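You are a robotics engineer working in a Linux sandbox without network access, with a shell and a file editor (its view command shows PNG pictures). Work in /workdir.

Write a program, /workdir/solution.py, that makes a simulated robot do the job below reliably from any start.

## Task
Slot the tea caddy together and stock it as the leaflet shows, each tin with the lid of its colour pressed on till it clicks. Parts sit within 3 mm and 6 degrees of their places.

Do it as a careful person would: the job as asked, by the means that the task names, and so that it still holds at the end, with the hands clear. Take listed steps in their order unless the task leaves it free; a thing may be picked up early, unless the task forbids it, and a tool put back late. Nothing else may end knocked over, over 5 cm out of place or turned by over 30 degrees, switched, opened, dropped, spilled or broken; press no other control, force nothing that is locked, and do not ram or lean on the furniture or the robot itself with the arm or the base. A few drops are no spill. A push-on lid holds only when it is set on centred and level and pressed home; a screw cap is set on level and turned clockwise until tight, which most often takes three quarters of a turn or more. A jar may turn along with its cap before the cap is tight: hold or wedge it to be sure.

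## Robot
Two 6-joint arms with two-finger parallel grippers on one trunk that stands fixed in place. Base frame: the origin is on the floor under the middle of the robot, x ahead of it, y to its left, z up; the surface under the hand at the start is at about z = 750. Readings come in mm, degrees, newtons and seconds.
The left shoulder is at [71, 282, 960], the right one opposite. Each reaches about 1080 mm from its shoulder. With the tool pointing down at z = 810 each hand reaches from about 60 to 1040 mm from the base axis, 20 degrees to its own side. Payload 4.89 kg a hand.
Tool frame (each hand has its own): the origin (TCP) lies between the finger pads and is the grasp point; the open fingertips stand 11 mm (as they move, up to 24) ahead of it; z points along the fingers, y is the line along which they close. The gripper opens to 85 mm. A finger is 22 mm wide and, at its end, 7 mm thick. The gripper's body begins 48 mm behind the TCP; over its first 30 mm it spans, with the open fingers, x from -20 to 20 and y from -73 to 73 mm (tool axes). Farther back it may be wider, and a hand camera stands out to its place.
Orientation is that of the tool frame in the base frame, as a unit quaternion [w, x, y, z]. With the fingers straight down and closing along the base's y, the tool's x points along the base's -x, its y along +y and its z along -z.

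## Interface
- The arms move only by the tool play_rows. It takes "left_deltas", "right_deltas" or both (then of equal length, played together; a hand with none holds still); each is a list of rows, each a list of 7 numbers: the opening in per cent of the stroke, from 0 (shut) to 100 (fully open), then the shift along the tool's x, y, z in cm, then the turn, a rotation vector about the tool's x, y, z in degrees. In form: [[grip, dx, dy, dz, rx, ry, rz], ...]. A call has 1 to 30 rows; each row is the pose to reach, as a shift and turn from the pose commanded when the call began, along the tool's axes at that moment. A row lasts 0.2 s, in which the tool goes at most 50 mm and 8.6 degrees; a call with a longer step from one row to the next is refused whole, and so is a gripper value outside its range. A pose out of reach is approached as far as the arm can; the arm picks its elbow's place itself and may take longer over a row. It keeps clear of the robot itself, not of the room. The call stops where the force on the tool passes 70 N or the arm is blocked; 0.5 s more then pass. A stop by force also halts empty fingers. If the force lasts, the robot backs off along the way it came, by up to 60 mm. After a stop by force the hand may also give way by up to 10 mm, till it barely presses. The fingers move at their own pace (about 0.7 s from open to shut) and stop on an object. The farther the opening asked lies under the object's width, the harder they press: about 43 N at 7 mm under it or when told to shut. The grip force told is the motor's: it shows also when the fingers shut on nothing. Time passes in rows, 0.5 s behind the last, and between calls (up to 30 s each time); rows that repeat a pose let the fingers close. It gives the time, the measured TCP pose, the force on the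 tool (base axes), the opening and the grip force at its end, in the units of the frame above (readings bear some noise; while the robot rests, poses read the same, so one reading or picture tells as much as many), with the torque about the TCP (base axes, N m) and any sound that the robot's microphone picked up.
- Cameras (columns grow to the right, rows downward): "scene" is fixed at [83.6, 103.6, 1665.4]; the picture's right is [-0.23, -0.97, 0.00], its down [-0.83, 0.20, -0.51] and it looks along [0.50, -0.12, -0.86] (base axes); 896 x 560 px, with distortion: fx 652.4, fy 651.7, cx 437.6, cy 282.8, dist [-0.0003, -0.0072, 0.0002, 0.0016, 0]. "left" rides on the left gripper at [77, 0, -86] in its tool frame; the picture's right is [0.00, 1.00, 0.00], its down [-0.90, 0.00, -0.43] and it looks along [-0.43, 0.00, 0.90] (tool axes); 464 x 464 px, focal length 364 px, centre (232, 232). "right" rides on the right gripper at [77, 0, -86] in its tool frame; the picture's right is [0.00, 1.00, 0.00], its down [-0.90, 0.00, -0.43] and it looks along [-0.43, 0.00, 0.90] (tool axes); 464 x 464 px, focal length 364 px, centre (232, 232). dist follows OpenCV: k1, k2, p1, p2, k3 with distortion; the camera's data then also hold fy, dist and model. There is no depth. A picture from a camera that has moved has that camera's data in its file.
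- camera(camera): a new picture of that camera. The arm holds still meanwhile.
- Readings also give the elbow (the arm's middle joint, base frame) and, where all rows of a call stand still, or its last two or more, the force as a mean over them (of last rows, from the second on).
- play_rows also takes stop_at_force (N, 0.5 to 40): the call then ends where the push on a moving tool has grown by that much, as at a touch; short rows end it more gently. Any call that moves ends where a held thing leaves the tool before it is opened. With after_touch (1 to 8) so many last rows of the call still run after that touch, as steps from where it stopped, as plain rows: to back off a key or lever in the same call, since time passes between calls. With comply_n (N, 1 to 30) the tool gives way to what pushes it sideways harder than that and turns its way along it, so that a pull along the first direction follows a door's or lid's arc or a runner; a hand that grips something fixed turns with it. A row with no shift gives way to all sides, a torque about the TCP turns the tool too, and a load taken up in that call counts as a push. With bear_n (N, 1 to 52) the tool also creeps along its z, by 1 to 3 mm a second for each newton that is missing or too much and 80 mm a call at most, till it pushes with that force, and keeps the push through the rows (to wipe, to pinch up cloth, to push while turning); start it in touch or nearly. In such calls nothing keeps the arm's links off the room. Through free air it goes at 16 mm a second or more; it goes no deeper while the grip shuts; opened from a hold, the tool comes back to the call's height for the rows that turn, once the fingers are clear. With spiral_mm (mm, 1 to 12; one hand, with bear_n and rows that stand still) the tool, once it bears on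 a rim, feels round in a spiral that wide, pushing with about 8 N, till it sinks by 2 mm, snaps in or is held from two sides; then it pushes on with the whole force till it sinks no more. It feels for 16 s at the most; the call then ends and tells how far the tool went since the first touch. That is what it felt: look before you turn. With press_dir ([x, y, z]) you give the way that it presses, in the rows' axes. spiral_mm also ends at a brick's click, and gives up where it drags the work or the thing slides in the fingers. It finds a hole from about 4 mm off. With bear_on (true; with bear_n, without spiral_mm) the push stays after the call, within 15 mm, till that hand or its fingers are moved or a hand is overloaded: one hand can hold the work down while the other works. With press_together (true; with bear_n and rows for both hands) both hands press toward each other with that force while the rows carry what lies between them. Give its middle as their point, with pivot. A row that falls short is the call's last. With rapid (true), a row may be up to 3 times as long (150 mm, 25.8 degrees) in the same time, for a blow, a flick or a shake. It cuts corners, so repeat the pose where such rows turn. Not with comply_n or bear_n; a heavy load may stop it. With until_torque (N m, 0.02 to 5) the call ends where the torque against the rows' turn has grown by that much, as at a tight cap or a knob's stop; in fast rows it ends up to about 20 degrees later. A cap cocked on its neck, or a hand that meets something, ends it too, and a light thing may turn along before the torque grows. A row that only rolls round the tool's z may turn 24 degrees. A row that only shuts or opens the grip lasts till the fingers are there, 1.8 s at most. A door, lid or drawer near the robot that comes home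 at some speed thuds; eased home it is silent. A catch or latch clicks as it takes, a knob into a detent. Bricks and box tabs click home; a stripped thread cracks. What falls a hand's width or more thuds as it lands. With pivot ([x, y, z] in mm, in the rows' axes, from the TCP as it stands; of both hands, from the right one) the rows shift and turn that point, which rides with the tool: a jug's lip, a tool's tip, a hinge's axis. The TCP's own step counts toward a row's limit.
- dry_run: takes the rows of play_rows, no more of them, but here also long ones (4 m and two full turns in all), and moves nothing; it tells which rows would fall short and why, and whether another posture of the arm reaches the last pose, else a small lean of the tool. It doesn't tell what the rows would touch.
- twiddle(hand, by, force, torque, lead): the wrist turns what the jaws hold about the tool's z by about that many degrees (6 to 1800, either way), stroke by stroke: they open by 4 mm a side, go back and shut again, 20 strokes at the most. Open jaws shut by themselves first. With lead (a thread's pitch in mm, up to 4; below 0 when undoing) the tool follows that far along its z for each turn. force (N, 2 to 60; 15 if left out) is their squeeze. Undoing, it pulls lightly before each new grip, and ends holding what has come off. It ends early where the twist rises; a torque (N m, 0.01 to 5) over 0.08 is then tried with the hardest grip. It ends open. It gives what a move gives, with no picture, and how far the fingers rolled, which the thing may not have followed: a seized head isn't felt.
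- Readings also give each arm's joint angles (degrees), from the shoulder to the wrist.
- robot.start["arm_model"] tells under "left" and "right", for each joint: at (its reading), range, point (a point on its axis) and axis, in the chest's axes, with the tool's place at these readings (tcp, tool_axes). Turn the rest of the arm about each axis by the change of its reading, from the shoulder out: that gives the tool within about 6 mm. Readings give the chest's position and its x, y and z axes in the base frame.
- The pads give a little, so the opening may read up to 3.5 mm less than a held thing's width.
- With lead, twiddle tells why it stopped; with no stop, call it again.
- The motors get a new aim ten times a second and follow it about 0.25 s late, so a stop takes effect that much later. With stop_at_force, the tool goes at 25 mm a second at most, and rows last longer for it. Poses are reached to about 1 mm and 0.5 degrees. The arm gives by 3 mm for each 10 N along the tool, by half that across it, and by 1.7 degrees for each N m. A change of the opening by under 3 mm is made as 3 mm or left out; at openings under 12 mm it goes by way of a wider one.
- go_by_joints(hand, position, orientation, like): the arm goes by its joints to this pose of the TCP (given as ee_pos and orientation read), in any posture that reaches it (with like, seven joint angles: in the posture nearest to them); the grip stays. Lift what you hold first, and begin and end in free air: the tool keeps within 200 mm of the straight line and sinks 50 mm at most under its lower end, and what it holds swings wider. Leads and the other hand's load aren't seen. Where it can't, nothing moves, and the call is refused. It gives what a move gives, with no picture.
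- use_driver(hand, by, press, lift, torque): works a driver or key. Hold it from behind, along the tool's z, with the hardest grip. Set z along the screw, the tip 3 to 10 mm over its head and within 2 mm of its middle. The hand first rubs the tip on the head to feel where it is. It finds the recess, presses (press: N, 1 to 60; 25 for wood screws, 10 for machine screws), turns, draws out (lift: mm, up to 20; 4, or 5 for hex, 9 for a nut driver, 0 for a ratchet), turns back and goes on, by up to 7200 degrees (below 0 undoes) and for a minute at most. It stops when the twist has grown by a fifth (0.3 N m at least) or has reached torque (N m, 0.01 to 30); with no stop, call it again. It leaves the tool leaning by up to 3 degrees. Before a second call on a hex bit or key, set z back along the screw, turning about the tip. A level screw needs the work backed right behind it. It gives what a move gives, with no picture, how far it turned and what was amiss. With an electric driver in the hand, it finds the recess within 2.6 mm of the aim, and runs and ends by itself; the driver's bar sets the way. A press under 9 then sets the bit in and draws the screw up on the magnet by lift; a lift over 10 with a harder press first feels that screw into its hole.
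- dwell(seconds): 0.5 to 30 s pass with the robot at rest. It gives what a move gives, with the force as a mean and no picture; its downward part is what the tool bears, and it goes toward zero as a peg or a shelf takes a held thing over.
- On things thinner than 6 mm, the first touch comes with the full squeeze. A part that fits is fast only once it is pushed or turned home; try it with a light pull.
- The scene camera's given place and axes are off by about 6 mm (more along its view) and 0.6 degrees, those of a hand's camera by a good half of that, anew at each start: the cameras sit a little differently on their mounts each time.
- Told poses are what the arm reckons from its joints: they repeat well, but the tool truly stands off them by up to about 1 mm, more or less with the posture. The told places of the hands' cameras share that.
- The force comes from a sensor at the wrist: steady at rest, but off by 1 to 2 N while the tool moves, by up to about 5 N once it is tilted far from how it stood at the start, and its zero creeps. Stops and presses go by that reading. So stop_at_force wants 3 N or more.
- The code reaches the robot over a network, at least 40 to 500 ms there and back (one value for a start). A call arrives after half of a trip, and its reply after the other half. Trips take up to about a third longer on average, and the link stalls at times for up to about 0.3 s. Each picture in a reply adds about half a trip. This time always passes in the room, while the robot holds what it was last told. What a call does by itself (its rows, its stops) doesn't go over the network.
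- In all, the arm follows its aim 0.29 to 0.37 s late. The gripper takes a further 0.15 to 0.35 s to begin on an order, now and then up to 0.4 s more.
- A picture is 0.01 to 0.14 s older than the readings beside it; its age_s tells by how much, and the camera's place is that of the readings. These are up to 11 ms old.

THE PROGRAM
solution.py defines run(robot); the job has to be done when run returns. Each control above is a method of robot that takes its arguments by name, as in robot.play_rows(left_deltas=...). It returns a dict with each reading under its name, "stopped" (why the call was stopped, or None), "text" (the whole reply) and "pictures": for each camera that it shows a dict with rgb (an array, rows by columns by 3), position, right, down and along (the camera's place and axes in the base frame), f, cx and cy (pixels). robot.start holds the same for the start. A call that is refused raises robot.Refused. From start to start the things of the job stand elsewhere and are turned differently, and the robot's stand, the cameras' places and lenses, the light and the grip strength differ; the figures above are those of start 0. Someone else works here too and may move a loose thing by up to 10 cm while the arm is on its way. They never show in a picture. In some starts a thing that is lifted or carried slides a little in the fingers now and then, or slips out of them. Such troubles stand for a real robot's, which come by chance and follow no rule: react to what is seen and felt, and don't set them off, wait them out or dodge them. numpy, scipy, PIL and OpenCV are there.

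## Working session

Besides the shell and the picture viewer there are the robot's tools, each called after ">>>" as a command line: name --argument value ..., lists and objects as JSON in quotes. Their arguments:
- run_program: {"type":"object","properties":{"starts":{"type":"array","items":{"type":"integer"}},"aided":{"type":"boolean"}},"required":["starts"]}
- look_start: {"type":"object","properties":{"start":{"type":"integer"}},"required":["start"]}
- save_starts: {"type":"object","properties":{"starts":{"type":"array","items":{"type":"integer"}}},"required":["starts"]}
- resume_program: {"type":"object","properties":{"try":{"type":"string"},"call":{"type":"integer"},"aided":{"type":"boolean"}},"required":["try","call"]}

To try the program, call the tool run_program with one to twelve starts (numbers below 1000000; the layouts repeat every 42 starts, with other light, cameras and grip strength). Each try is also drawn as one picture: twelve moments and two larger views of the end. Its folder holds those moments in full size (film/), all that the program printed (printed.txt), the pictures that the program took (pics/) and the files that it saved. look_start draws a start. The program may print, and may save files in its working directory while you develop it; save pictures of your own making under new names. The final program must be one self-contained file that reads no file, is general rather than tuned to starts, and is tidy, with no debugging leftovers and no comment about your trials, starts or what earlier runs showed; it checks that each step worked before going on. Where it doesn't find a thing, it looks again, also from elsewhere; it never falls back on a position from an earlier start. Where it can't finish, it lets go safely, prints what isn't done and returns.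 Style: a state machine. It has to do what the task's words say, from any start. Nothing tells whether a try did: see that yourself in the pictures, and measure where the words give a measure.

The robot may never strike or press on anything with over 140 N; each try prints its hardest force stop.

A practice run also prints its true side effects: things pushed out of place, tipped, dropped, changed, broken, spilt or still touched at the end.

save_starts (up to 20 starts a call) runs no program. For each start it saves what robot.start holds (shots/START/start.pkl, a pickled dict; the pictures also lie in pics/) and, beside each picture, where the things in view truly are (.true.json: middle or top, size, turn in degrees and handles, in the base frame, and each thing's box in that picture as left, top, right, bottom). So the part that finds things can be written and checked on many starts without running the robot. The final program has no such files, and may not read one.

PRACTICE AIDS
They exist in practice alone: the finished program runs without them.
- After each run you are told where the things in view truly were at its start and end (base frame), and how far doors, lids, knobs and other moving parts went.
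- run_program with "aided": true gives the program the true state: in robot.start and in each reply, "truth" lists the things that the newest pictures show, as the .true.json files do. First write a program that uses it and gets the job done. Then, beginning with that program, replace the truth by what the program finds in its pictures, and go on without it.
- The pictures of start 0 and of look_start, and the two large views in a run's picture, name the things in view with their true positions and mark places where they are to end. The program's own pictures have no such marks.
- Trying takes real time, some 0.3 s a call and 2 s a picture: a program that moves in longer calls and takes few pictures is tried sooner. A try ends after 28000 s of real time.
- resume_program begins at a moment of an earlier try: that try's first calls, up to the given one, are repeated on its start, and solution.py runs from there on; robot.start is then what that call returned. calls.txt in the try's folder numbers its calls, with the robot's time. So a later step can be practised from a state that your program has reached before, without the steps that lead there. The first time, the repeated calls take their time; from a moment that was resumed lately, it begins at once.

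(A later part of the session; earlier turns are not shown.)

```bash
cd /workdir; cat src/d_view.py src/e_parts.py src/f_find.py
```

```text
# ---------------------------------------------------------------- pictures

HUES = {"red": (2, 8, 0.45), "yellow": (48, 7, 0.6), "green": (136, 25, 0.35), "blue": (219, 10, 0.5),
        "brown": (23, 8, 0.38), "wood": (35, 9, 0.33), "board": (27, 10, 0.33)}


def ramp(value, zero, one):
    return np.clip((value - zero) / (one - zero), 0, 1)


def lookup(image, uv):
    """The image's values at pixel places of any array shape."""
    cloud = uv.reshape(-1, 2).astype(np.float32)
    rows = -(-len(cloud) // 1024)
    cloud = np.resize(cloud, (max(rows, 1), 1024, 2))
    found = cv2.remap(image, cloud, None, cv2.INTER_LINEAR, borderMode=cv2.BORDER_CONSTANT, borderValue=0)
    return found.reshape(-1, *image.shape[2:])[:uv[..., 0].size].reshape(uv.shape[:-1] + image.shape[2:])


class View:
    """A picture with its camera; that of a hand follows the calibration of that hand's mount."""

    def __init__(self, picture, arm=None):
        self.rgb = np.asarray(picture["rgb"])[..., :3]
        axes = np.stack([picture["right"], picture["down"], picture["along"]], 1)
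        self.told = pose(picture["position"], Rotation.from_matrix(axes).as_matrix())
        self.focal = np.array([picture["f"], picture.get("fy", picture["f"])])
        self.centre = np.array([picture["cx"], picture["cy"]]) - 0.5
        self.dist = picture.get("dist")
        self.arm = arm
        self.tool, self.opening = (self.told @ inv(CAMERA_MOUNT), arm.opening) if arm else (None, None)
        self.held = arm.load.shape.at(self.tool @ arm.load.in_hand) if arm and arm.load else []

    @property
    def camera(self):
        return nudged(self.told, self.arm.mount) if self.arm else self.told

    @property
    def eye(self):
        return self.camera[:3, 3]

    def project(self, points, camera=None):
        q = apply(inv(self.camera if camera is None else camera), points)
        depth = np.maximum(q[..., 2], 1.0)
        x, y = np.clip(q[..., 0] / depth, -3, 3), np.clip(q[..., 1] / depth, -3, 3)
        if self.dist is not None:
            k1, k2, p1, p2, k3 = self.dist
            r2 = np.minimum(x * x + y * y, 1.5)
            gain = 1 + r2 * (k1 + r2 * (k2 + r2 * k3))
            x, y = x * gain + 2 * p1 * x * y + p2 * (r2 + 2 * x * x), y * gain + p1 * (r2 + 2 * y * y) + 2 * p2 * x * y
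        return np.stack([x, y], -1) * self.focal + self.centre

    def cover(self, solids, grow=0):
        """The pixels that the solids take up, grown by so many pixels."""
        mask = np.zeros(self.rgb.shape[:2], np.uint8)
        back = inv(self.camera)
        for solid in solids:
            corners = solid.corners()
            if (apply(back, corners)[:, 2] < 5).any():
                corners = solid.skin(solid.half.max() / 8)
                corners = corners[apply(back, corners)[:, 2] > 5]
            if len(corners) > 2:
                cv2.fillConvexPoly(mask, cv2.convexHull(self.project(corners).round().astype(np.int32)), 1)
        return cv2.dilate(mask, np.ones((2 * grow + 1, 2 * grow + 1), np.uint8)) > 0

    def clear(self):
        """1 where a pixel shows the room, 0 at the border and behind the hand's own fingers."""
        mask = np.zeros(self.rgb.shape[:2], np.float32)
        mask[3:-3, 3:-3] = 1
        if self.arm:
            fingers = [s.moved(self.tool) for s in finger_solids(self.opening) + PALM_SOLIDS[:2]]
            mask[self.cover(fingers, 3 if self.arm.calibrated else 14)] = 0
        return mask

    def sees(self, points, hiders=()):
        """For each point: whether it is in the picture with none of the solids before it."""
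        seen, hiders = lookup(self.clear, self.project(points)) > 0.99, [*hiders, *self.held]
        if seen.any() and hiders:
            points = points + 2 * unit(self.eye - points)
            middle = points[seen].mean(0)
            sight = self.eye + np.linspace(0, 1, 40)[:, None] * (middle - self.eye)
            reach = np.linalg.norm(points[seen] - middle, axis=1).max() + 12
            for solid in hiders:
                if solid.distance(sight).min() < reach:
                    seen &= ~solid.hides(self.eye, points, 0.7)
        return seen

    @property
    def warmth(self):
        """For each pixel: how far its red exceeds its blue, as a share of its brightness."""
        red, green, blue = cv2.split(cv2.GaussianBlur(self.rgb.astype(np.float32), (0, 0), 1.3))
        return (red - blue) / (red + green + blue + 6)

    @property
    @functools.lru_cache(maxsize=8)
    def smooth(self):
        return cv2.GaussianBlur(self.rgb.astype(np.float32), (0, 0), 0.7)

    @functools.lru_cache(maxsize=18)
    def gradients(self, blur):
        """Per pixel the sums over the colours of gx*gx, gx*gy and gy*gy, in units of the picture's grain."""
        image = cv2.GaussianBlur(self.rgb.astype(np.float32), (0, 0), blur) * np.float32(blur / 8.8)
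        gx, gy = cv2.Sobel(image, -1, 1, 0), cv2.Sobel(image, -1, 0, 1)
        tensor = cv2.merge([cv2.transform(product, np.ones((1, 3))) for product in (gx * gx, gx * gy, gy * gy)])
        return tensor / np.float32(max(np.percentile(tensor[::3, ::3, 0] + tensor[::3, ::3, 2], 40), 0.3))

    def edginess(self, uv, normal, blur=1.1):
        """From 0 to 1: how clearly an edge with this normal passes through each pixel place."""
        xx, xy, yy = np.moveaxis(lookup(self.gradients(blur), uv), -1, 0)
        across = xx * normal[..., 0] ** 2 + 2 * xy * normal[..., 0] * normal[..., 1] + yy * normal[..., 1] ** 2
        strength = np.maximum(np.sqrt(np.maximum(across, 0)) - np.sqrt(np.maximum(xx + yy - across, 0)) - 0.7, 0)
        return strength / (strength + 4.0)

    @property
    @functools.lru_cache(maxsize=20)
    def hsv(self):
        """Hue, saturation and value, with the camera's colour cast taken out."""
        image = cv2.GaussianBlur(self.rgb.astype(np.float32), (0, 0), 0.9) + 2
        pixels = image[::4, ::4].reshape(-1, 3)
        tint = pixels / pixels.mean(1, keepdims=True)
        grey = tint[(np.ptp(tint, axis=1) < 0.3) & (pixels.mean(1) > 20)]
        cast = np.median(grey, 0) / (0.975, 0.995, 1.03) if len(grey) > 300 else np.ones(3)
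        return cv2.cvtColor((image / np.clip(cast, 0.92, 1.08) / 255).astype(np.float32), cv2.COLOR_RGB2HSV)

    @functools.lru_cache(maxsize=20)
    def likeness(self, colour):
        """From 0 to 1 for each pixel: how much it is of that colour. White is warmer than the grey of the tray."""
        hue, saturation, value = cv2.split(self.hsv)
        if colour == "white":
            level = float(np.percentile(value[self.clear > 0], 25))
            warm = np.maximum(ramp(self.warmth - self.arm.grey, 0.007, 0.018), ramp(value, 0.95, 0.99))
            return warm * ramp(saturation, 0.24, 0.14) * ramp(value, min(1.5 * level, 0.24), min(3.6 * level, 0.6))
        middle, spread, strength = HUES[colour]
        return (ramp(np.abs(wrap(hue - middle)), 1.6 * spread, spread) * ramp(saturation, 0.55 * strength, strength)
                * ramp(value * saturation, 0.02, 0.04))

    def snap(self, uv, normal, reach):
        """The offset along the normal to the best edge within reach, and whether there is one."""
        steps = np.arange(-reach - 0.75, reach + 0.76, 0.25)
        along = np.stack([normal[:, 1], -normal[:, 0]], -1)
        line = uv[:, None] + normal[:, None] * steps[:, None]
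        profile = sum(lookup(self.smooth, line + k * along[:, None]) for k in (-1.2, 0, 1.2)) / 3
        slope = np.linalg.norm(profile[:, 4:] - profile[:, :-4], axis=2)
        places = steps[3:-3]
        before, peak, after = slope[:, :-2], slope[:, 1:-1], slope[:, 2:]
        merit = np.where((peak >= before) & (peak >= after), peak / (1 + (places / reach) ** 2), 0)
        rows, best = np.arange(len(uv)), merit.argmax(1)
        before, peak, after = before[rows, best], peak[rows, best], after[rows, best]
        offset = places[best] + 0.125 * np.clip((after - before) / (2 * peak - before - after + 1e-6), -1, 1)
        weight = self.edginess(uv + normal * offset[:, None], normal) * (merit[rows, best] > 0)
        return offset, weight


# ---------------------------------------------------------------- fitting shapes to pictures

class Shape:
    """The solids of a thing and the edges that it shows: straight lines, rims (radius, z) and round sides."""

    def __init__(self, solids, lines=(), rims=(), sides=(), spacing=4.0, detail=None):
        self.solids, self.lines, self.sides, self.spacing = solids, lines, sides, spacing
        self.detail = solids if detail is None else detail
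        points, ways = [], []
        for a, b in lines:
            a, way = np.array(a, float), np.subtract(b, a)
            count = max(3, int(np.linalg.norm(way) / spacing))
            points.append(a + way * (np.arange(count)[:, None] + 1) / (count + 1))
            ways.append(np.tile(unit(way), (count, 1)))
        for radius, z in rims:
            angles = np.linspace(0, 2 * np.pi, int(2 * np.pi * radius / spacing), endpoint=False)
            ring = np.stack([np.cos(angles), np.sin(angles), 0 * angles], -1)
            points.append(radius * ring + z * Z)
            ways.append(np.cross(Z, ring))
        self.points, self.ways = np.vstack(points), np.vstack(ways)

    def skin(self):
        return np.vstack([solid.skin(7.0) for solid in self.solids])

    def at(self, T):
        return [solid.moved(T) for solid in self.solids]

    def edges(self, T, view, hiders=()):
        """Points and directions, in the shape's frame, of the edges that this view can show."""
        eye = apply(inv(T), view.eye)
        points, ways = [self.points], [self.ways]
        for (radius, low, high), sign in itertools.product(self.sides, (1, -1)):
            if np.hypot(*eye[:2]) > radius + 5:
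                angle = np.arctan2(eye[1], eye[0]) + sign * np.arccos(radius / np.hypot(*eye[:2]))
                heights = np.linspace(low, high, max(2, int((high - low) / self.spacing)) + 2)[1:-1, None]
                points.append(radius * np.array([np.cos(angle), np.sin(angle), 0]) + heights * Z)
                ways.append(np.tile(Z, (len(heights), 1)))
        points, ways = np.vstack(points), np.vstack(ways)
        placed = apply(T, points)
        seen = np.linalg.norm(view.project(placed + ways @ T[:3, :3].T) - view.project(placed), axis=1) > 0.15
        for solid in self.detail:
            seen &= ~solid.hides(eye, points, -0.25)
        seen[seen] = view.sees(placed[seen], hiders)
        return points[seen], ways[seen]


def project_edges(view, poses, points, ways):
    """Pixel places and normals of edge points, for one pose or a stack of them."""
    axes = np.swapaxes(poses[..., :3, :3], -1, -2)
    placed = points @ axes + poses[..., None, :3, 3]
    uv = view.project(placed)
    along = unit(view.project(placed + ways @ axes) - uv)
    return uv, np.stack([-along[..., 1], along[..., 0]], -1)


def edge_scores(shape, poses, views, hiders=(), tolerance=0.0, most=160):
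    """For each of some nearby poses, from 0 to 1: how well edges within the tolerance bear the shape out."""
    poses = np.asarray(poses)
    total, count = np.zeros(len(poses)), 0
    middle = poses[np.linalg.norm(poses[:, :3, 3] - poses[:, :3, 3].mean(0), axis=1).argmin()]
    for view in views:
        points, ways = shape.edges(middle, view, hiders)
        every = len(points) // most + 1
        if len(points):
            pixels = tolerance * view.focal[0] / np.linalg.norm(apply(middle, points.mean(0)) - view.eye)
            blur = 1.1 if pixels < 2.5 else 2.0 if pixels < 5 else 3.5
            for i in range(0, len(poses), 2000):
                uv, normal = project_edges(view, poses[i:i + 2000], points[::every], ways[::every])
                total[i:i + 2000] += every * view.edginess(uv, normal, blur).sum(1)
            count += len(points)
    return total / max(count, 20)


def pose_grid(T, **spans):
    """Poses round T; each of x, y, z, rx, ry, rz that is given as (half range, step) is varied."""
    names = ("x", "y", "z", "rx", "ry", "rz")
    values = [np.arange(-round(spans[n][0] / spans[n][1]), round(spans[n][0] / spans[n][1]) + 1) * spans[n][1]
              if n in spans else [0.0] for n in names]
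    steps = np.stack(np.meshgrid(*values), -1).reshape(-1, 6)
    grid = np.tile(np.eye(4), (len(steps), 1, 1))
    grid[:, :3, :3], grid[:, :3, 3] = turn(steps[:, 3:]), steps[:, :3]
    return T @ grid


def sweep(shape, T, views, hiders=(), about=None, **spans):
    """The pose of a grid round T, along its own axes or those of about, at which the edges fit best."""
    about = T if about is None else about
    grid = pose_grid(about, **spans) @ inv(about) @ T
    tolerance = max(step for name, (_, step) in spans.items() if len(name) == 1)
    return grid[edge_scores(shape, grid, views, hiders, tolerance).argmax()]


def refine(shape, start, views, slack, hiders=(), reaches=(3.0, 2.0, 1.5), arm=None, about=None):
    """Fits the pose to the edges; slack is how far it may stray along and about its own axes or those of about.

    With arm, that hand's camera mount is fitted along. Returns the pose and the share of edge points borne out."""
    about = start if about is None else about
    slack = np.r_[np.maximum(slack, 1e-3), [4.0] * 3 + [0.5] * 3 if arm else []]
    step = np.r_[np.zeros(6), arm.mount if arm else []]
    support = 0.0
    for reach in reaches:
        T, matches, count = stepped(start, step, about), [], 0
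        for view in views:
            points, ways = shape.edges(T, view, hiders)
            count += len(points)
            if len(points):
                uv, normal = project_edges(view, T, points, ways)
                offset, weight = view.snap(uv, normal, reach)
                matches.append((view, points, uv + normal * offset[:, None], normal, weight))
        if count < 8:
            return T, 0.0

        def misses(step):
            T = stepped(start, step, about)
            return np.concatenate([((view.project(apply(T, points), nudged(view.told, step[6:]) if arm else None) - found)
                                    * normal).sum(1) for view, points, found, normal, _ in matches])

        weights = np.concatenate([match[4] for match in matches])
        miss = misses(step)
        slopes = np.stack([(misses(step + 0.01 * e) - miss) / 0.01 for e in np.eye(len(step))], 1)
        change = np.zeros(len(step))
        for k in range(6):
            w = weights / (1 + ((miss + slopes @ change) / (reach / min(1 + k, 3.5))) ** 2)
            change = -np.linalg.solve((slopes.T * w) @ slopes + np.diag(slack ** -2.0), (slopes.T * w) @ miss + step / slack ** 2)
        step = step + change
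        support = ((np.abs(miss + slopes @ change) < 0.9) & (weights > 0.15)).sum() / max(count, 20)
        if arm:
            arm.mount = step[6:]
    return stepped(start, step, about), support


# ---------------------------------------------------------------- the parts
# Each shape's origin is the middle of its underside. The caddy's x runs from left to right, its y to the back.

TABLE_Z = 750.0
TABLE_WIDTH = 695.0
BASE_TOP, GROOVE_FLOOR, PITCH = 20.0, 10.0, 68.0
WALL_TOP = BASE_TOP + 44.0
NOTCH_DEPTH = 22.0
TRAY_TOP, FIN_TOP = 6.0, 26.5
RACK_FLOOR, RACK_PITCH = 8.0, 34.0
TIN_HEIGHT, POT_HEIGHT, LID_HEIGHT, CLIP_HEIGHT = 74.0, 70.0, 14.0, 21.0
CLIP_DEPTH, LID_SEAT = 17.4, 66.6
TEA_COLOURS, POT_COLOURS = ("green", "red", "yellow"), ("white", "brown", "blue")


def outline(x0, y0, x1, y1, z):
    corners = [(x0, y0, z), (x1, y0, z), (x1, y1, z), (x0, y1, z)]
    return list(zip(corners, corners[1:] + corners[:1]))


def box_lines(x0, y0, z0, x1, y1, z1):
    return (outline(x0, y0, x1, y1, z0) + outline(x0, y0, x1, y1, z1)
            + [((x, y, z0), (x, y, z1)) for x in (x0, x1) for y in (y0, y1)])


def wall_shape(length, height, notches, from_top):
    """A 5 mm board along x with notches in its upper or lower edge."""
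    cut, back = (height, 0.0) if from_top else (0.0, height)
    floor = height - NOTCH_DEPTH if from_top else NOTCH_DEPTH
    lead = cut + 1.5 * np.sign(floor - cut)
    ends = [-length / 2] + [x + side * 2.8 for x in notches for side in (-1, 1)] + [length / 2]
    detail, lines = [box((ends[0], -2.5, back), (ends[-1], 2.5, floor))], []
    for x0, x1 in zip(ends[::2], ends[1::2]):
        detail.append(box((x0, -2.5, back), (x1, 2.5, lead)))
        detail.append(box((x0 + 1.5 * (x0 > ends[0]), -2.5, back), (x1 - 1.5 * (x1 < ends[-1]), 2.5, cut)))
        lines += [((x0 + 1, y, cut), (x1 - 1, y, cut)) for y in (-2.5, 2.5)]
    for y in (-2.5, 2.5):
        lines += [((ends[0], y, back), (ends[-1], y, back))] + [((x, y, 0), (x, y, height)) for x in (ends[0], ends[-1])]
        lines += [((x, y, floor), (x, y, lead)) for x in ends[1:-1]] + [((x - 2.2, y, floor), (x + 2.2, y, floor)) for x in notches]
    lines += [((x, -2.2, z), (x, 2.2, z)) for x in (ends[0], ends[-1]) for z in (0, height)]
    lines += [((x, -2.2, z), (x, 2.2, z)) for x in ends[1:-1] for z in (floor, lead)]
    return Shape([box((ends[0], -2.5, 0), (ends[-1], 2.5, height))], lines, detail=detail)


def joined(parts, spacing):
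    """One shape made of (shape, pose) pairs."""
    return Shape([solid for shape, T in parts for solid in shape.at(T)],
                 [apply(T, line) for shape, T in parts for line in shape.lines
                  if np.linalg.norm(np.subtract(*line)) > 30], spacing=spacing,
                 detail=[solid.moved(T) for shape, T in parts for solid in shape.detail])


GROOVES = PITCH * np.array([-1.5, -0.5, 0.5, 1.5])
BASE = Shape([box((-123, -90, 0), (123, 90, BASE_TOP))], outline(-123, -90, 123, 90, BASE_TOP))
GROOVED_BASE = Shape(BASE.solids, BASE.lines + [((x + s, -78, BASE_TOP), (x + s, 78, BASE_TOP)) for x in GROOVES for s in (-3, 3)])
SHORT_WALL = wall_shape(160, 54, (-PITCH, 0, PITCH), True)
LONG_WALL = wall_shape(228, 44, GROOVES, False)
TALL_WALL = wall_shape(228, 105, GROOVES, False)
WALL_PLACES = ([(SHORT_WALL, flat((x, 0, GROOVE_FLOOR), 90)) for x in GROOVES]
               + [(shape, flat((0, y, BASE_TOP))) for shape, y in zip((LONG_WALL, LONG_WALL, TALL_WALL), (-PITCH, 0, PITCH))])
TIN = Shape([drum(26, 0, 64), drum(24, 60, TIN_HEIGHT)], rims=[(26, 0), (22.9, TIN_HEIGHT)], sides=[(26, 2, 60)], spacing=3,
            detail=[drum(26, 0, 62), drum(22.9, 60, TIN_HEIGHT)])
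POT = Shape([drum(25, 0, POT_HEIGHT), drum(22, 60, 88)], rims=[(25, 0), (25, POT_HEIGHT), (23, POT_HEIGHT)],
            sides=[(25, 2, 68)], spacing=3, detail=[drum(25, 0, POT_HEIGHT), drum(20.5, 60, 86)])
LID = Shape([drum(27.3, 0, LID_HEIGHT)], rims=[(27.3, 0), (27.2, LID_HEIGHT - 0.2)], sides=[(27.3, 1, 13)], spacing=3)
# The radii and heights at which a pot and a lid show their open ends, toward where and up to what angle.
MARKS = {POT: ((6, 14), (76, 80, 84), Z, 100), LID: ((22.5, 23.5), (0,), -Z, 62)}
CLIP = Shape([box((-20, -5.5, 0), (20, 5.5, CLIP_HEIGHT))], box_lines(-20, -5.5, 0, 20, 5.5, CLIP_HEIGHT), spacing=2)

TABLE = Shape([box((0, 0, -40), (TABLE_WIDTH, 1200, 0))],
              [((0, 0, 0), (TABLE_WIDTH, 0, 0))] + [((x, 0, 0), (x, 700, 0)) for x in (0, TABLE_WIDTH)], spacing=10)
ROOM_WALL = box((TABLE_WIDTH, -2000, -750), (TABLE_WIDTH + 400, 2500, 1500))
TRAY = Shape([box((-130, -145, 0), (130, 145, TRAY_TOP))] + [box((x - 20, -124, 0), (x + 20, -119.4, FIN_TOP)) for x in (-80, 4, 88)],
             outline(-130, -145, 130, 145, TRAY_TOP), spacing=8)
RACK = Shape([box((-126, -60, 0), (126, 60, 22))], outline(-126, -60, 126, 60, 22), spacing=8)
RACK_WALLS = [TALL_WALL, LONG_WALL, LONG_WALL] + [SHORT_WALL] * 4
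SHEET = pose((0, 0, 8.5), turn(X * 59.7))
LEAFLET = Shape([box((-210, 0, -4), (210, 299, 0)).moved(SHEET), box((-210, 0, 0), (210, 170, 4)),
                 box((-210, 100, 0), (210, 170, 170))],
                [apply(SHEET, line) for line in outline(-210, 0, 210, 299, 0)], spacing=8)
LEAFLET.detail = []
PLAN_MIDDLE, PLAN_PITCH, PLAN_TINS, PLAN_POTS, PLAN_CLIPS = 100.6, 25.6, 58.0, 32.5, 19.3
ROBOT_BODY = [box((-110, -520, 0), (150, 520, 800)), drum(45, 800, 1500).moved(pose((-40, 0, 0))),
              drum(70, 790, 900).moved(pose((60, 420, 0))), drum(70, 790, 900).moved(pose((60, -420, 0)))]

# The middles of the areas in which the fixtures are searched for, along the table's axes.
BASE_ON_TABLE, RACK_ON_TABLE = flat((185, 160, 0)), flat((199, 390, 0))
TRAY_ON_TABLE, LEAFLET_ON_TABLE = flat((485, 185, 0)), flat((320, 550, 0))
STOCK_AREA, LEAFLET_AREA = box((0, 0, 0), (TABLE_WIDTH, 1200, 120)), box((0, 490, 0), (TABLE_WIDTH - 130, 1200, 275))


def rack_slot(index):
    return flat(((index - 3) * RACK_PITCH, 0, RACK_FLOOR), 90)


FULL_RACK = joined([(shape, rack_slot(i)) for i, shape in enumerate(RACK_WALLS)], 8)
ON_TABLE = (8, 8, 1.0, 0, 0, 3)


# ---------------------------------------------------------------- finding the fixtures

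def plan_view(view, image, frame, size, step):
    """An image of this view, redrawn on the xy plane of frame, from its origin on."""
    x, y = np.meshgrid(np.arange(0, size[0], step), np.arange(0, size[1], step))
    return lookup(image, view.project(apply(frame, np.stack([x, y, 0 * x], -1))))


def base_candidates(view, count=4):
    """Poses at which this view shows a patch of the base's colour, size and stripes."""
    step, corner = 4.0, np.array([0.0, -800.0, TABLE_Z + BASE_TOP])
    board = plan_view(view, view.likeness("board") * view.clear, pose(corner), (1100, 1600), step)
    value = plan_view(view, np.log(view.hsv[..., 2]), pose(corner), (1100, 1600), step)
    stripes = np.clip(3 * (ndimage.grey_closing(value, 5) - value), 0, 1) * ndimage.minimum_filter(ndimage.grey_closing(board, 5), 5)
    x, y = np.meshgrid(*[np.arange(-44, 45) * step] * 2)
    yaws, scores = np.arange(0, 180, 4.0), []
    for yaw in yaws:
        u, v, _ = np.moveaxis(np.abs(np.stack([x, y, 0 * x], -1) @ turn(Z * yaw)), -1, 0)
        inside, near = (u < 123) & (v < 90), (u < 145) & (v < 112)
        groove = (np.abs(u % PITCH - PITCH / 2) < 5) & (u < 110) & (v < 78)
        patch = inside / inside.sum() - 0.7 * (near & ~inside) / (near & ~inside).sum()
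        lines = groove / groove.sum() - inside / inside.sum()
        scores.append(cv2.filter2D(board, -1, patch.astype(np.float32), borderType=cv2.BORDER_CONSTANT)
                      + cv2.filter2D(stripes, -1, lines.astype(np.float32), borderType=cv2.BORDER_CONSTANT))
    scores, found = np.array(scores), []
    for _ in range(count):
        k, row, column = np.unravel_index(scores.argmax(), scores.shape)
        if scores[k, row, column] < 0.3:
            break
        found.append(flat(corner + (column * step, row * step, -BASE_TOP), yaws[k]))
        scores[:, max(row - 12, 0):row + 13, max(column - 12, 0):column + 13] = 0
    return found


def locate_base(view):
    """The base's pose as this view shows it, its back turned away from the robot; None if it is not there."""
    best, found = 0.45, None
    for T in base_candidates(view):
        T = sweep(GROOVED_BASE, T, [view], x=(12, 3), y=(15, 3), rz=(6, 1.5))
        T, support = refine(GROOVED_BASE, T, [view], ON_TABLE)
        support *= min(1.0, len(GROOVED_BASE.edges(T, view)[0]) / len(GROOVED_BASE.points) + 0.2)
        if support > best:
            best, found = support, T if T[:2, 1] @ T[:2, 3] > 0 else T @ flat((0, 0, 0), 180)
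    return found


def locate_table(base, views):
    """The frame of the table's front left corner; None if the views do not bear it out."""
    grid = base @ pose_grid(np.eye(4), x=(48, 4), y=(48, 4), rz=(12, 1.5)) @ inv(BASE_ON_TABLE)
    T = grid[edge_scores(TABLE, grid, views, BASE.at(base), 5.0).argmax()]
    T, support = refine(TABLE, T, views, (15, 15, 2, 0, 0, 2), BASE.at(base), (6, 4, 2))
    return flat((*T[:2, 3], TABLE_Z), heading(T[:3, 0])) if support > 0.25 else None


def locate_fixture(shape, T, views, hiders, span):
    """The pose of something that stands level within span of T, and the share of its edges borne out."""
    views = sorted(views, key=lambda view: -len(shape.edges(T, view, hiders)[0]))[:4]
    T = sweep(shape, T, views, hiders, x=(span, 5), y=(span, 5), rz=(12, 1.5))
    return refine(shape, T, views, ON_TABLE, hiders, (5, 3, 2, 1.5))


def read_leaflet(leaflet, views, hiders):
    """The colours of the tins, the pots and the clips from left to right, as the plan on the leaflet shows them."""
    def row(height, half_size, colours):
        x, y = np.meshgrid(np.linspace(-1, 1, 5) * half_size[0], np.linspace(-1, 1, 5) * half_size[1])
        shares = np.zeros((3, 3))
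        for column, view in itertools.product(range(3), views):
            points = apply(leaflet @ SHEET, np.stack([x + PLAN_MIDDLE + (column - 1) * PLAN_PITCH, y + height, 0 * x], -1))
            points = points.reshape(-1, 3)
            if not any(solid.hides(view.eye, points, 2.0).any() for solid in hiders):
                shares[column] += [lookup(view.likeness(c) * view.clear, view.project(points)).mean() for c in colours]
        orders = sorted(itertools.permutations(range(3)), key=lambda order: -shares[range(3), order].sum())
        lead = shares[range(3), orders[0]].sum() - shares[range(3), orders[1]].sum()
        return [colours[i] for i in orders[0]] if lead > 0.25 else None

    return row(PLAN_TINS, (5, 5), TEA_COLOURS), row(PLAN_POTS, (8, 5), POT_COLOURS)
```

```bash
cd /workdir; cat src/g_stock.py src/i_plan.py
```

```text
# ---------------------------------------------------------------- finding loose things

CLEAR, SURE, SEEN = 0.82, 0.68, 0.45
SLOT_CONTRAST, BUSYNESS = 0.12, 4.5


def merit_of(found):
    return found[1]


def flipped(shape, T):
    """The pose at T with the other end up."""
    return T @ pose(2 * shape.solids[0].T[:3, 3], turn(X * 180))


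def resting(shape, poses, platforms):
    """Level poses brought down on the table or the nearest platform, or tipped where they lie across its edge."""
    poses = np.array(poses).reshape(-1, 4, 4)
    platform = min(platforms, key=lambda solid: solid.distance(poses[:, :3, 3].mean(0)))
    floor, rise = platform.T[2, 3] - platform.half[2], 2 * platform.half[2]
    corners = shape.solids[0].corners() @ poses[:, :3, :3].transpose(0, 2, 1)
    poses[:, 2, 3] = floor - corners[..., 2].min(1)
    middle = (poses[:, :3, 3] + corners.mean(1)) * (1, 1, 0) + floor * Z
    local = platform.local(middle)
    beyond = (local - np.clip(local, -platform.half, platform.half)) * (1, 1, 0) @ platform.T[:3, :3].T
    outside, away = np.linalg.norm(beyond, axis=1), unit(beyond)
    extent = ((corners - corners.mean(1, keepdims=True)) * away[:, None]).sum(2).max(1)
    tilt = np.where((outside > 0) & (outside < extent), np.degrees(np.arctan2(rise, outside + extent)), 0)
    tipping, heel = turn(np.cross(Z, away) * tilt[:, None]), middle + away * extent[:, None]
    poses[:, :3, 3] = heel + (tipping @ (poses[:, :3, 3] - heel)[..., None])[..., 0] + rise * (outside == 0)[:, None] * Z
    poses[:, :3, :3] = tipping @ poses[:, :3, :3]
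    return poses


def colour_share(shape, T, colour, views, hiders=(), expected=False):
    """How much of the thing's visible body shows that colour; where little of it shows, an expected one gets the benefit."""
    skin, shares = shape.solids[0].skin(min(4.0, shape.solids[0].half.min() / 2)), []
    skin = skin[skin[:, 2] < 62] if shape is TIN else skin
    for view in views:
        eye = apply(inv(T), view.eye)
        seen = ~np.any([solid.hides(eye, skin, -0.3) for solid in shape.solids], 0)
        points = apply(T, skin[seen & (shape.solids[0].distance(skin + unit(eye - skin)) > 0.15)])
        uv = view.project(points[view.sees(points, hiders)])
        shares.extend(lookup(view.likeness(colour), uv))
    return float(np.sum(shares) + expected * max(20 - len(shares), 0)) / max(len(shares), 20)


def colour_peaks(colour, size, height, views, table, known, count):
    """Places on the table where the views agree on a patch of that colour at that height, among no known things."""
    step, frame, sums = 3.0, table @ pose((0, 0, height)), 0
    for view in views:
        free = view.clear * ~view.cover(known, 2)
        image = view.likeness(colour) * (view.cover(TABLE.at(table)) if colour == "white" else 1)
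        sums = sums + plan_view(view, np.dstack([image * free, free]), frame, (TABLE_WIDTH, 800), step)
    votes = ndimage.gaussian_filter(sums[..., 0] / (sums[..., 1] + 0.7), size / 4 / step)
    rows, columns = np.nonzero((votes == ndimage.maximum_filter(votes, 9)) & (votes > 0.03))
    return [apply(table, (columns[i] * step, rows[i] * step, 0)) for i in np.argsort(-votes[rows, columns])[:count]]


def stances(shape, place, platforms, stance):
    """Poses in which a thing may rest, turned by stance, with its middle near this place."""
    oblong = not shape.solids[0].cylinder or stance[2, 2] < 0.5
    span, step = (12, 2) if shape is CLIP else (27, 3)
    level = pose_grid(pose(place), x=(span, step), y=(span, step), **({"rz": (90, 7.5)} if oblong else {}))
    return resting(shape, level @ pose(axes=stance) @ pose(-shape.solids[0].T[:3, 3]), platforms)


def best_of(shape, poses, views, hiders, tolerance):
    """Of many poses near each other, the one whose edges fit best."""
    groups = np.round(poses[:, :3, 0] / 0.5) @ (1, 10, 100)
    scores = np.zeros(len(poses))
    for group in np.unique(groups):
        scores[groups == group] = edge_scores(shape, poses[groups == group], views, hiders, tolerance, 60)
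    return poses[scores.argmax()]


def nearest_views(views, place, count, hiders=()):
    """The views that show a place best: near, and with nothing in the way."""
    marks = place + np.vstack([18 * np.eye(3), -18 * np.eye(3)[:2]])
    merits = [view.sees(marks, hiders).mean() ** 2 / np.linalg.norm(view.eye - place) for view in views]
    return [views[i] for i in np.argsort(merits)[::-1][:count] if merits[i] > 0]


def fit_loose(shape, colour, T, views, hiders, play=None, expected=False):
    """The pose fitted from near T, and a merit from 0 to 1 for how well edges and colour bear it out.

    With play, the thing keeps its height and tilt; it may shift so far along its x and y and turn so far.
    A thing that is expected there needs to show less of its colour than one that is searched for."""
    slack = (6, 6, 2, 5, 5, 0) if shape.solids[0].cylinder else (5, 5, 3, 8, 8, 8) if shape is CLIP else (3, 2, 2, 2, 1, 1)
    about = T
    if play is not None:
        yaw = play[2] if abs(T[2, 2]) < 0.8 else min(play[2], slack[5])
        slack, about = (*play[:2], 0.05, 0.05, 0.05, yaw), flat(T[:3, 3], heading(T[:3, 0]))
    T, support = refine(shape, T, views, slack, hiders, (3, 2.5, 2, 1.5), about=about)
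    return T, support * min(1.0, colour_share(shape, T, colour, views, hiders, expected) / (0.25 if expected else 0.55))


def slot_contrast(shape, T, views, hiders):
    """How clearly the views show a slot along the underside of a clip at T; None if they do not show that face."""
    length, thickness, _ = shape.solids[0].half
    x, y = np.meshgrid(np.linspace(-0.75, 0.75, 12) * length, np.linspace(-0.65, 0.65, 13) * thickness)
    points = apply(T, np.stack([x, y, 0 * x], -1))
    contrasts = []
    for view in views:
        seen = view.sees(points.reshape(-1, 3), hiders).reshape(x.shape).all(0)
        if seen.sum() > 4 and angle_between(-T[:3, 2], view.eye - points[6, 6]) < 62:
            profile = np.median(lookup(view.smooth, view.project(points[:, seen])).sum(2), 1)
            bends = profile - np.linspace(profile[0], profile[-1], len(profile))
            contrasts.append(np.ptp(bends) / (profile.max() + 30))
    return max(contrasts, default=None)


def busyness(shape, T, views, hiders):
    """How much detail the views show where a pot at T has its sticks, or a lid its inner rim; None if that is hidden."""
    radii, heights, outward, most = MARKS[shape]
    marks = apply(T, [turn(Z * angle) @ (r, 0, z) for angle in range(0, 360, 10) for r in radii for z in heights])
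    found = []
    for view in views:
        if angle_between(T[:3, :3] @ outward, view.eye - marks.mean(0)) < most:
            xx, _, yy = lookup(view.gradients(1.1), view.project(marks[view.sees(marks, hiders)])).T
            found += list(np.sqrt(xx + yy))
    return np.median(found) if len(found) > 20 else None


def right_way_up(shape, T, views, hiders):
    """T, or T with the other end up if the views show the open end of a clip, a lid or a pot there."""
    measure, usual = (slot_contrast, SLOT_CONTRAST) if shape is CLIP else (busyness, BUSYNESS)
    ends = [(end, measure(shape, end, views, hiders)) for end in (T, flipped(shape, T))]
    return max(((end, usual if sign is None else sign) for end, sign in ends), key=merit_of)[0]


def fit_near(shape, colour, place, views, platforms, fins, known):
    """The likeliest pose of a loose thing whose middle is near this place, and its merit."""
    starts = [stances(shape, place, platforms, stance) for stance in [np.eye(3)] + [turn(X * 90)] * (shape is CLIP)]
    if shape is CLIP:
        starts += [pose_grid(fin.T @ pose((0, 0, FIN_TOP / 2 - CLIP_DEPTH)), x=(8, 2), z=(2, 2))
                   for fin in fins if fin.distance(place) < 20]
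    return max((fit_loose(shape, colour, best_of(shape, poses, views, known, 2.5), views, known) for poses in starts), key=merit_of)


def find_loose(shape, colour, views, table, platforms, fins, known):
    """The likeliest pose of a loose thing among the known solids, and its merit."""
    size, height = 2 * shape.solids[0].half[0], min(2 * shape.solids[0].half[2], 20)
    height = POT_HEIGHT + 5 if shape is POT and colour == "white" else height
    best = None, 0.0
    for place in colour_peaks(colour, size, height, views, table, known, 8):
        near = nearest_views(views, place + height * Z, 5, known)
        found = fit_near(shape, colour, place, near, platforms, fins, known) if near else best
        if near and 0.3 < found[1] < 0.8:
            middle = apply(found[0], shape.solids[0].T[:3, 3])
            found = max(found, fit_near(shape, colour, middle, near, platforms, fins, known), key=merit_of)
        if found[1] > best[1] and TABLE.solids[0].distance(apply(inv(table), found[0][:3, 3]) * (1, 1, 0)) < 2:
            best = found
        if best[1] > 0.7:
            break
    return best


def tumbled(shape, colour, place, views, platforms, known):
    """The likeliest few poses of a round thing that may lie or lean any way near this place, also on other things."""
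    body, found = shape.solids[0], []
    inside = Solid(body.T, 0.85 * body.half, True).skin(16.0)
    colours = [np.dstack([view.likeness(colour) * view.clear, view.clear]) for view in views]
    lifts = (0, 22, 44, 66) if nearest(place + 30 * Z, known) < 40 else (0,)
    for tilt, step in ((0, 360), (25, 30), (47, 15), (69, 15), (90, 15)):
        for yaw in range(0, 360, step):
            stance = pose(axes=turn(Z * yaw) @ turn(X * tilt)) @ inv(body.T)
            low = resting(shape, pose_grid(pose(place), x=(32, 4), y=(32, 4)) @ stance, platforms)
            for lift in lifts:
                poses = pose(lift * Z) @ low
                points = inside @ poses[:, :3, :3].transpose(0, 2, 1) + poses[:, None, :3, 3]
                votes, counts = sum(lookup(image, view.project(points)).sum(1) for image, view in zip(colours, views)).T
                shares = votes / (counts + 1)
                likely = np.argsort(-shares)[:40]
                scores = edge_scores(shape, poses[likely], views, known, 4.0, 60) * shares[likely]
                found.append((poses[likely[scores.argmax()]], scores.max()))
    return [T for T, _ in sorted(found, key=merit_of)[-10:]]


def find_fallen(shape, colour, last_seen, views, table, platforms, known):
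    """The likeliest pose of a round thing that may have fallen over, and its merit."""
    def fitted(T):
        T, _ = refine(shape, T, near, (6, 6, 6, 10, 10, 0), known, (7, 5, 4), about=T @ shape.solids[0].T)
        return fit_loose(shape, colour, T, near, known)

    best = None, 0.0
    for place in colour_peaks(colour, 50, 30, views, table, known, 3) + [lifted(pose(last_seen), table[2, 3])[:3, 3]]:
        near = nearest_views(views, place + 60 * Z, 5, known)
        if near and best[1] < SURE:
            found = max(map(fitted, tumbled(shape, colour, place, near, platforms, known)), key=merit_of)
            best = max(best, found, fitted(flipped(shape, found[0])), key=merit_of)
    return best


# ---------------------------------------------------------------- planning a move

Grasp = collections.namedtuple("Grasp", "tool width cost twist", defaults=[0.0])
# Of a kind of part: the turns that leave it the same, its grasps, the heights over its seat at which it enters
# and below which it cannot be caught on an edge, the push that takes it home, and its play there.
Kind = collections.namedtuple("Kind", "turns grasps entry engaged push play")
Plan = collections.namedtuple("Plan", "arm grasp opening turn target cost")
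APPROACH, JAW_PLAY, RELEASE_PLAY, LEAST_GAP = 75.0, 11.0, 6.5, 0.7


def pinch(tip, axes, width, cost):
    """The grasp that brings the middle of the fingertips to tip when they have closed to width."""
    return Grasp(pose(np.asarray(tip) - fingertip(width) * axes[:, 2], axes), width, cost)


def from_above(width, floors, leans, places=(0,), yaw=0.0, cost=0.0):
    """Grasps whose fingertips reach down to one of the floors, the first of which is the best."""
    return [pinch((x, 0, floor + FINGER_HALF_WIDTH * abs(np.sin(np.radians(lean)))), hand_down(yaw, lean), width,
                  cost + abs(lean) / 6 + abs(floor - floors[0]) / 2 + abs(x) / 6)
            for floor, lean, x in itertools.product(floors, leans, places)]


def slanted_clip_grasps():
    """Grasps by a clip's ends that keep clear of the table both while it lies and when it stands."""
    grasps = []
    for slant, back, side in itertools.product((25, 35, 45, 55, 65), (0, 3), (90, -90)):
        sine, cosine = np.sin(np.radians(slant)), np.cos(np.radians(slant))
        tip = (0, 4.0 - back - FINGER_HALF_WIDTH * cosine, 1.5 + FINGER_HALF_WIDTH * sine)
        grasps.append(pinch(tip, turn(X * slant) @ hand_down(side), 40, back + abs(slant - 45) / 10))
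    return grasps


def all_round_grasps(shape):
    """Grasps across a round thing from every slant, which keep clear of the table whichever way up it is."""
    (radius, _, middle), grasps = shape.solids[0].half, []
    for lean in range(-175, 180, 10):
        sine, cosine = np.sin(np.radians(lean)), np.cos(np.radians(lean))
        rise = max(1.5 + FINGER_HALF_WIDTH * abs(sine) - middle, 0) * np.sign(cosine) * (abs(cosine) > 0.4)
        grasps.append(pinch((8 * sine, 0, middle + rise), hand_down(0, lean), 2 * radius, abs(abs(lean) % 90 - 45) / 10))
    return grasps


LEANS = (0, 15, -15, 28, -28, 38, -38, 48, -48)
ROUND, TWO_WAYS = np.arange(0, 360, 15), (0, 180)
KINDS = {SHORT_WALL: Kind(TWO_WAYS, from_above(5, (30,), LEANS, (0, 24, -24, 44, -44)), 14, 6.5, 18, (0.5, 0.3, 0.1)),
         LONG_WALL: Kind(TWO_WAYS, from_above(5, (20,), LEANS), 44, 16, 22, (0.5, 0.3, 0.1)),
         TALL_WALL: Kind(TWO_WAYS, from_above(5, (78,), LEANS), 44, 16, 22, (0.5, 0.3, 0.1)),
         TIN: Kind(ROUND, from_above(52, (48.5, 53), LEANS) + from_above(48, (65,), (0,), cost=1), 44, 14, 0, (5, 5, 0)),
         POT: Kind(ROUND, from_above(50, (49, 56), LEANS), 48, 14, 0, (5, 5, 0)),
         LID: Kind(ROUND, from_above(54.6, (2, 5, 7.5), LEANS), 10, 4, 22, (3, 3, 0)),
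         CLIP: Kind(TWO_WAYS, from_above(11, (5, 9), LEANS, (0, 9, -9)), 18, 10, 25, (10, 0.6, 0.5))}
END_GRASPS = from_above(40, (4, 9), LEANS, yaw=90)
SLANTED_GRASPS = slanted_clip_grasps()
LYING_GRASPS = [pinch((0, depth - FINGER_HALF_WIDTH * abs(np.sin(np.radians(lean))), CLIP_HEIGHT / 2),
                      turn(X * 90) @ hand_down(yaw, lean), 40 if yaw % 180 else CLIP_HEIGHT, 4 - depth + abs(lean) / 6)
                for depth in (3.5, 1.0) for yaw in (90, 270, 0, 180) for lean in LEANS[:5]]
# The fingers come askew to a standing clip and turn it square as they shut.
TWISTING_GRASPS = [grasp._replace(twist=twist, cost=grasp.cost + abs(twist) / 5)
                   for grasp in from_above(11, (4,), LEANS) for twist in (22, -22, 42, -42)]
# The grasps with which a fallen thing is stood up, and those with which it is laid down elsewhere first.
RIGHTING = {CLIP: SLANTED_GRASPS, **{shape: all_round_grasps(shape) for shape in (TIN, POT, LID)}}
SHIFTING = {**RIGHTING, CLIP: LYING_GRASPS + [grasp._replace(tool=flipped(CLIP, np.eye(4)) @ grasp.tool) for grasp in SLANTED_GRASPS]}


def jaws(width, play):
    """An opening that leaves this much play; the gripper does not go straight to the smallest ones."""
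    return max(width + play, 12.5)


def headroom(thing, T):
    """How far a thing is raised from T to be clear of its place and of all that may stand on the table."""
    return max(KINDS[thing.shape].entry + 45, TABLE_Z + 100 - T[2, 3])


class Planner:
    """Chooses the arm and the grasp with which a thing can be both picked up and put down."""

    def __init__(self, cell, thing, ignoring=()):
        self.cell, self.thing, self.kind = cell, thing, KINDS[thing.shape]
        self.room = cell.room((thing, *ignoring))
        self.turns = np.array([flat((0, 0, 0), angle) for angle in self.kind.turns])

    def cheapest(self, arm, poses, ways, opening, start):
        """The least cost of working at one of the tool poses, coming and going by the ways, and that pose's index."""
        stops = [poses + np.c_[way, np.zeros(len(poses))][:, :, None] * (0, 0, 0, 1) for way in ways]
        spare = np.min([arm.arm_clearance(stop, self.room) for stop in [poses] + stops], 0)
        swing = np.degrees(Rotation.from_matrix(start[:3, :3].T @ poses[:, :3, :3]).magnitude())
        other = self.cell.other(arm)
        crowded = arm.arm_clearance(poses, other.solids(next(other.perches()))) < 10
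        cant = np.abs(poses[:, 2, 1])
        bounds = np.maximum(20 - spare, 0) / 6 + swing / 150 + 8 * crowded + 25 * cant ** 2
        bounds[(spare <= 0) | (poses[:, 2, 2] > -0.3) | (cant > 0.6)] = np.inf
        points, best = hand_points(round(opening)), (np.inf, 0)
        for i in bounds.argsort():
            if bounds[i] + 2 >= best[0]:
                break
            gap = arm.hand_clearance(poses[i], points, self.room)[0]
            if gap > LEAST_GAP:
                path = [between(poses[i], stop[i], share) for stop in stops for share in (0.1, 0.25, 0.5, 1)]
                passing = arm.hand_clearance(path, points, self.room).min()
                if passing > LEAST_GAP:
                    best = min(best, (bounds[i] + 12 / min(passing, 8) + 4 / min(gap, 8), i))
        return best

    def pick(self, arm, grasp, T):
        """The cost of taking the thing from T with this grasp, and the turn and the opening that go with it."""
        poses = T @ self.turns @ flat((0, 0, 0), grasp.twist) @ grasp.tool
        ways = [-APPROACH * poses[:, :3, 2], np.tile(headroom(self.thing, T) * Z, (len(poses), 1))]
        span = grasp.width + 2 * self.thing.shape.solids[0].half[0] * abs(np.sin(np.radians(grasp.twist)))
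        for play, extra in ((JAW_PLAY, 0), (RELEASE_PLAY, 4)):
            cost, i = self.cheapest(arm, poses, ways, jaws(span, play), arm.aim)
            if cost < np.inf:
                break
        return cost + extra, self.turns[i], jaws(span, play)

    def place(self, arm, in_hand, width, targets, start):
        """The cost of the best way to put the thing, held like this, on one of the targets, and its pose there."""
        places = (np.array(targets)[:, None] @ self.turns).reshape(-1, 4, 4)
        ways = [np.array([headroom(self.thing, T) * Z for T in places])]
        cost, i = self.cheapest(arm, places @ inv(in_hand), ways, jaws(width, RELEASE_PLAY), start)
        return cost, places[i]

    def plan(self, grasps, targets, source=None):
        """The cheapest plan that takes the thing to one of the targets, or None."""
        source = self.thing.T if source is None else source
        best, least = None, np.inf
        options = [(grasp.cost + (4 if arm.side < 0 else 0), arm, grasp) for arm in self.cell.arms if arm.calibrated
                   for grasp in grasps]
        for cost, arm, grasp in sorted(options, key=lambda option: option[0]):
            if cost + 4 > least or not len(targets):
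                break
            picking, turned, opening = self.pick(arm, grasp, source)
            if cost + picking + 2 < least:
                placing, target = self.place(arm, inv(grasp.tool), grasp.width, targets, source @ turned @ grasp.tool)
                if cost + picking + placing < least:
                    least = cost + picking + placing
                    best = Plan(arm, grasp, opening, turned, target, least)
        return best

    def free_spots(self, radius, count=5):
        """Places on the table or the tray with the most room round them, well within reach."""
        cell = self.cell
        u, v = np.meshgrid(np.arange(60, TABLE_WIDTH - 60, 15), np.arange(45, 520, 15))
        places = apply(cell.table.T, np.stack([u, v, 0 * u], -1).reshape(-1, 3))
        beyond = np.abs(apply(inv(cell.tray.T), places))[:, :2] - TRAY.solids[0].half[:2]
        places[:, 2] += TRAY_TOP * (beyond.max(1) < 0)
        solids = [s for s in self.room if s.distance(places - 3 * Z).min() > 0 or s.T[2, 3] > TABLE_Z + TRAY_TOP]
        room = nearest(places + 10 * Z, solids, 110.0)
        merits = np.where((np.abs(beyond.max(1)) > 34) & (room > radius), room, -np.inf)
        span = np.linalg.norm(places - cell.left.shoulder, axis=1)
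        merits -= np.maximum(np.maximum(span - 800, 380 - span), 0) / 2
        spots = []
        while len(spots) < count and merits.max() > -np.inf:
            spots.append(places[merits.argmax()])
            merits[np.linalg.norm(places - spots[-1], axis=1) < 70] = -np.inf
        return spots

    def resting_places(self, lying=False):
        """Poses in which the thing can be set down for a while."""
        cell, shape = self.cell, self.thing.shape
        if shape in RACK_WALLS:
            slots = [cell.rack.T @ rack_slot(i) for i in range(len(RACK_WALLS))]
            walls = [part.T[:3, 3] for part in cell.things([self.thing]) if part.shape in RACK_WALLS]
            gaps = [min([np.linalg.norm(slot[:3, 3] - wall) for wall in walls] + [90]) for slot in slots]
            return [slot for slot, gap in zip(slots, gaps) if gap > max(max(gaps) - 5, 25)]
        yaws = range(0, 360, 30) if lying else range(0, 180, 30) if shape is CLIP else (0,)
        stance = pose(axes=turn(X * 90 * lying)) @ pose(-shape.solids[0].T[:3, 3])
        spots = self.free_spots(60 if lying and shape in (TIN, POT) else 42)
        return [resting(shape, flat(spot, yaw) @ stance, cell.platforms()[:1])[0] for spot in spots for yaw in yaws]

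    def stopover(self, goal=None):
        """A plan that sets the thing down out of the way, and so that it can go on from there to goal; or None."""
        def first(grasps, places, good):
            while places:
                plan = self.plan(grasps, places)
                if plan is None or good(plan.target):
                    return plan
                places = [T for T in places if min(max(apart(T @ turned, plan.target)) for turned in self.turns) > 1]
            return None

        def handy(T):
            return goal is None or self.plan(self.kind.grasps, [goal], T) is not None

        shape, stands = self.thing.shape, self.resting_places()
        if shape in RACK_WALLS:
            return first(self.kind.grasps, stands, handy)
        if upright(self.thing.T):
            free = nearest(self.thing.middle, self.cell.tray.solids[1:]) > 25
            others = END_GRASPS + TWISTING_GRASPS * int(free) if shape is CLIP else []
            return first(self.kind.grasps + others, stands, handy) or first(RIGHTING[shape], stands, handy)
        return (first(RIGHTING[shape], stands, handy)
                or first(SHIFTING[shape], self.resting_places(lying=True), lambda T: self.plan(RIGHTING[shape], stands, T)))
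```

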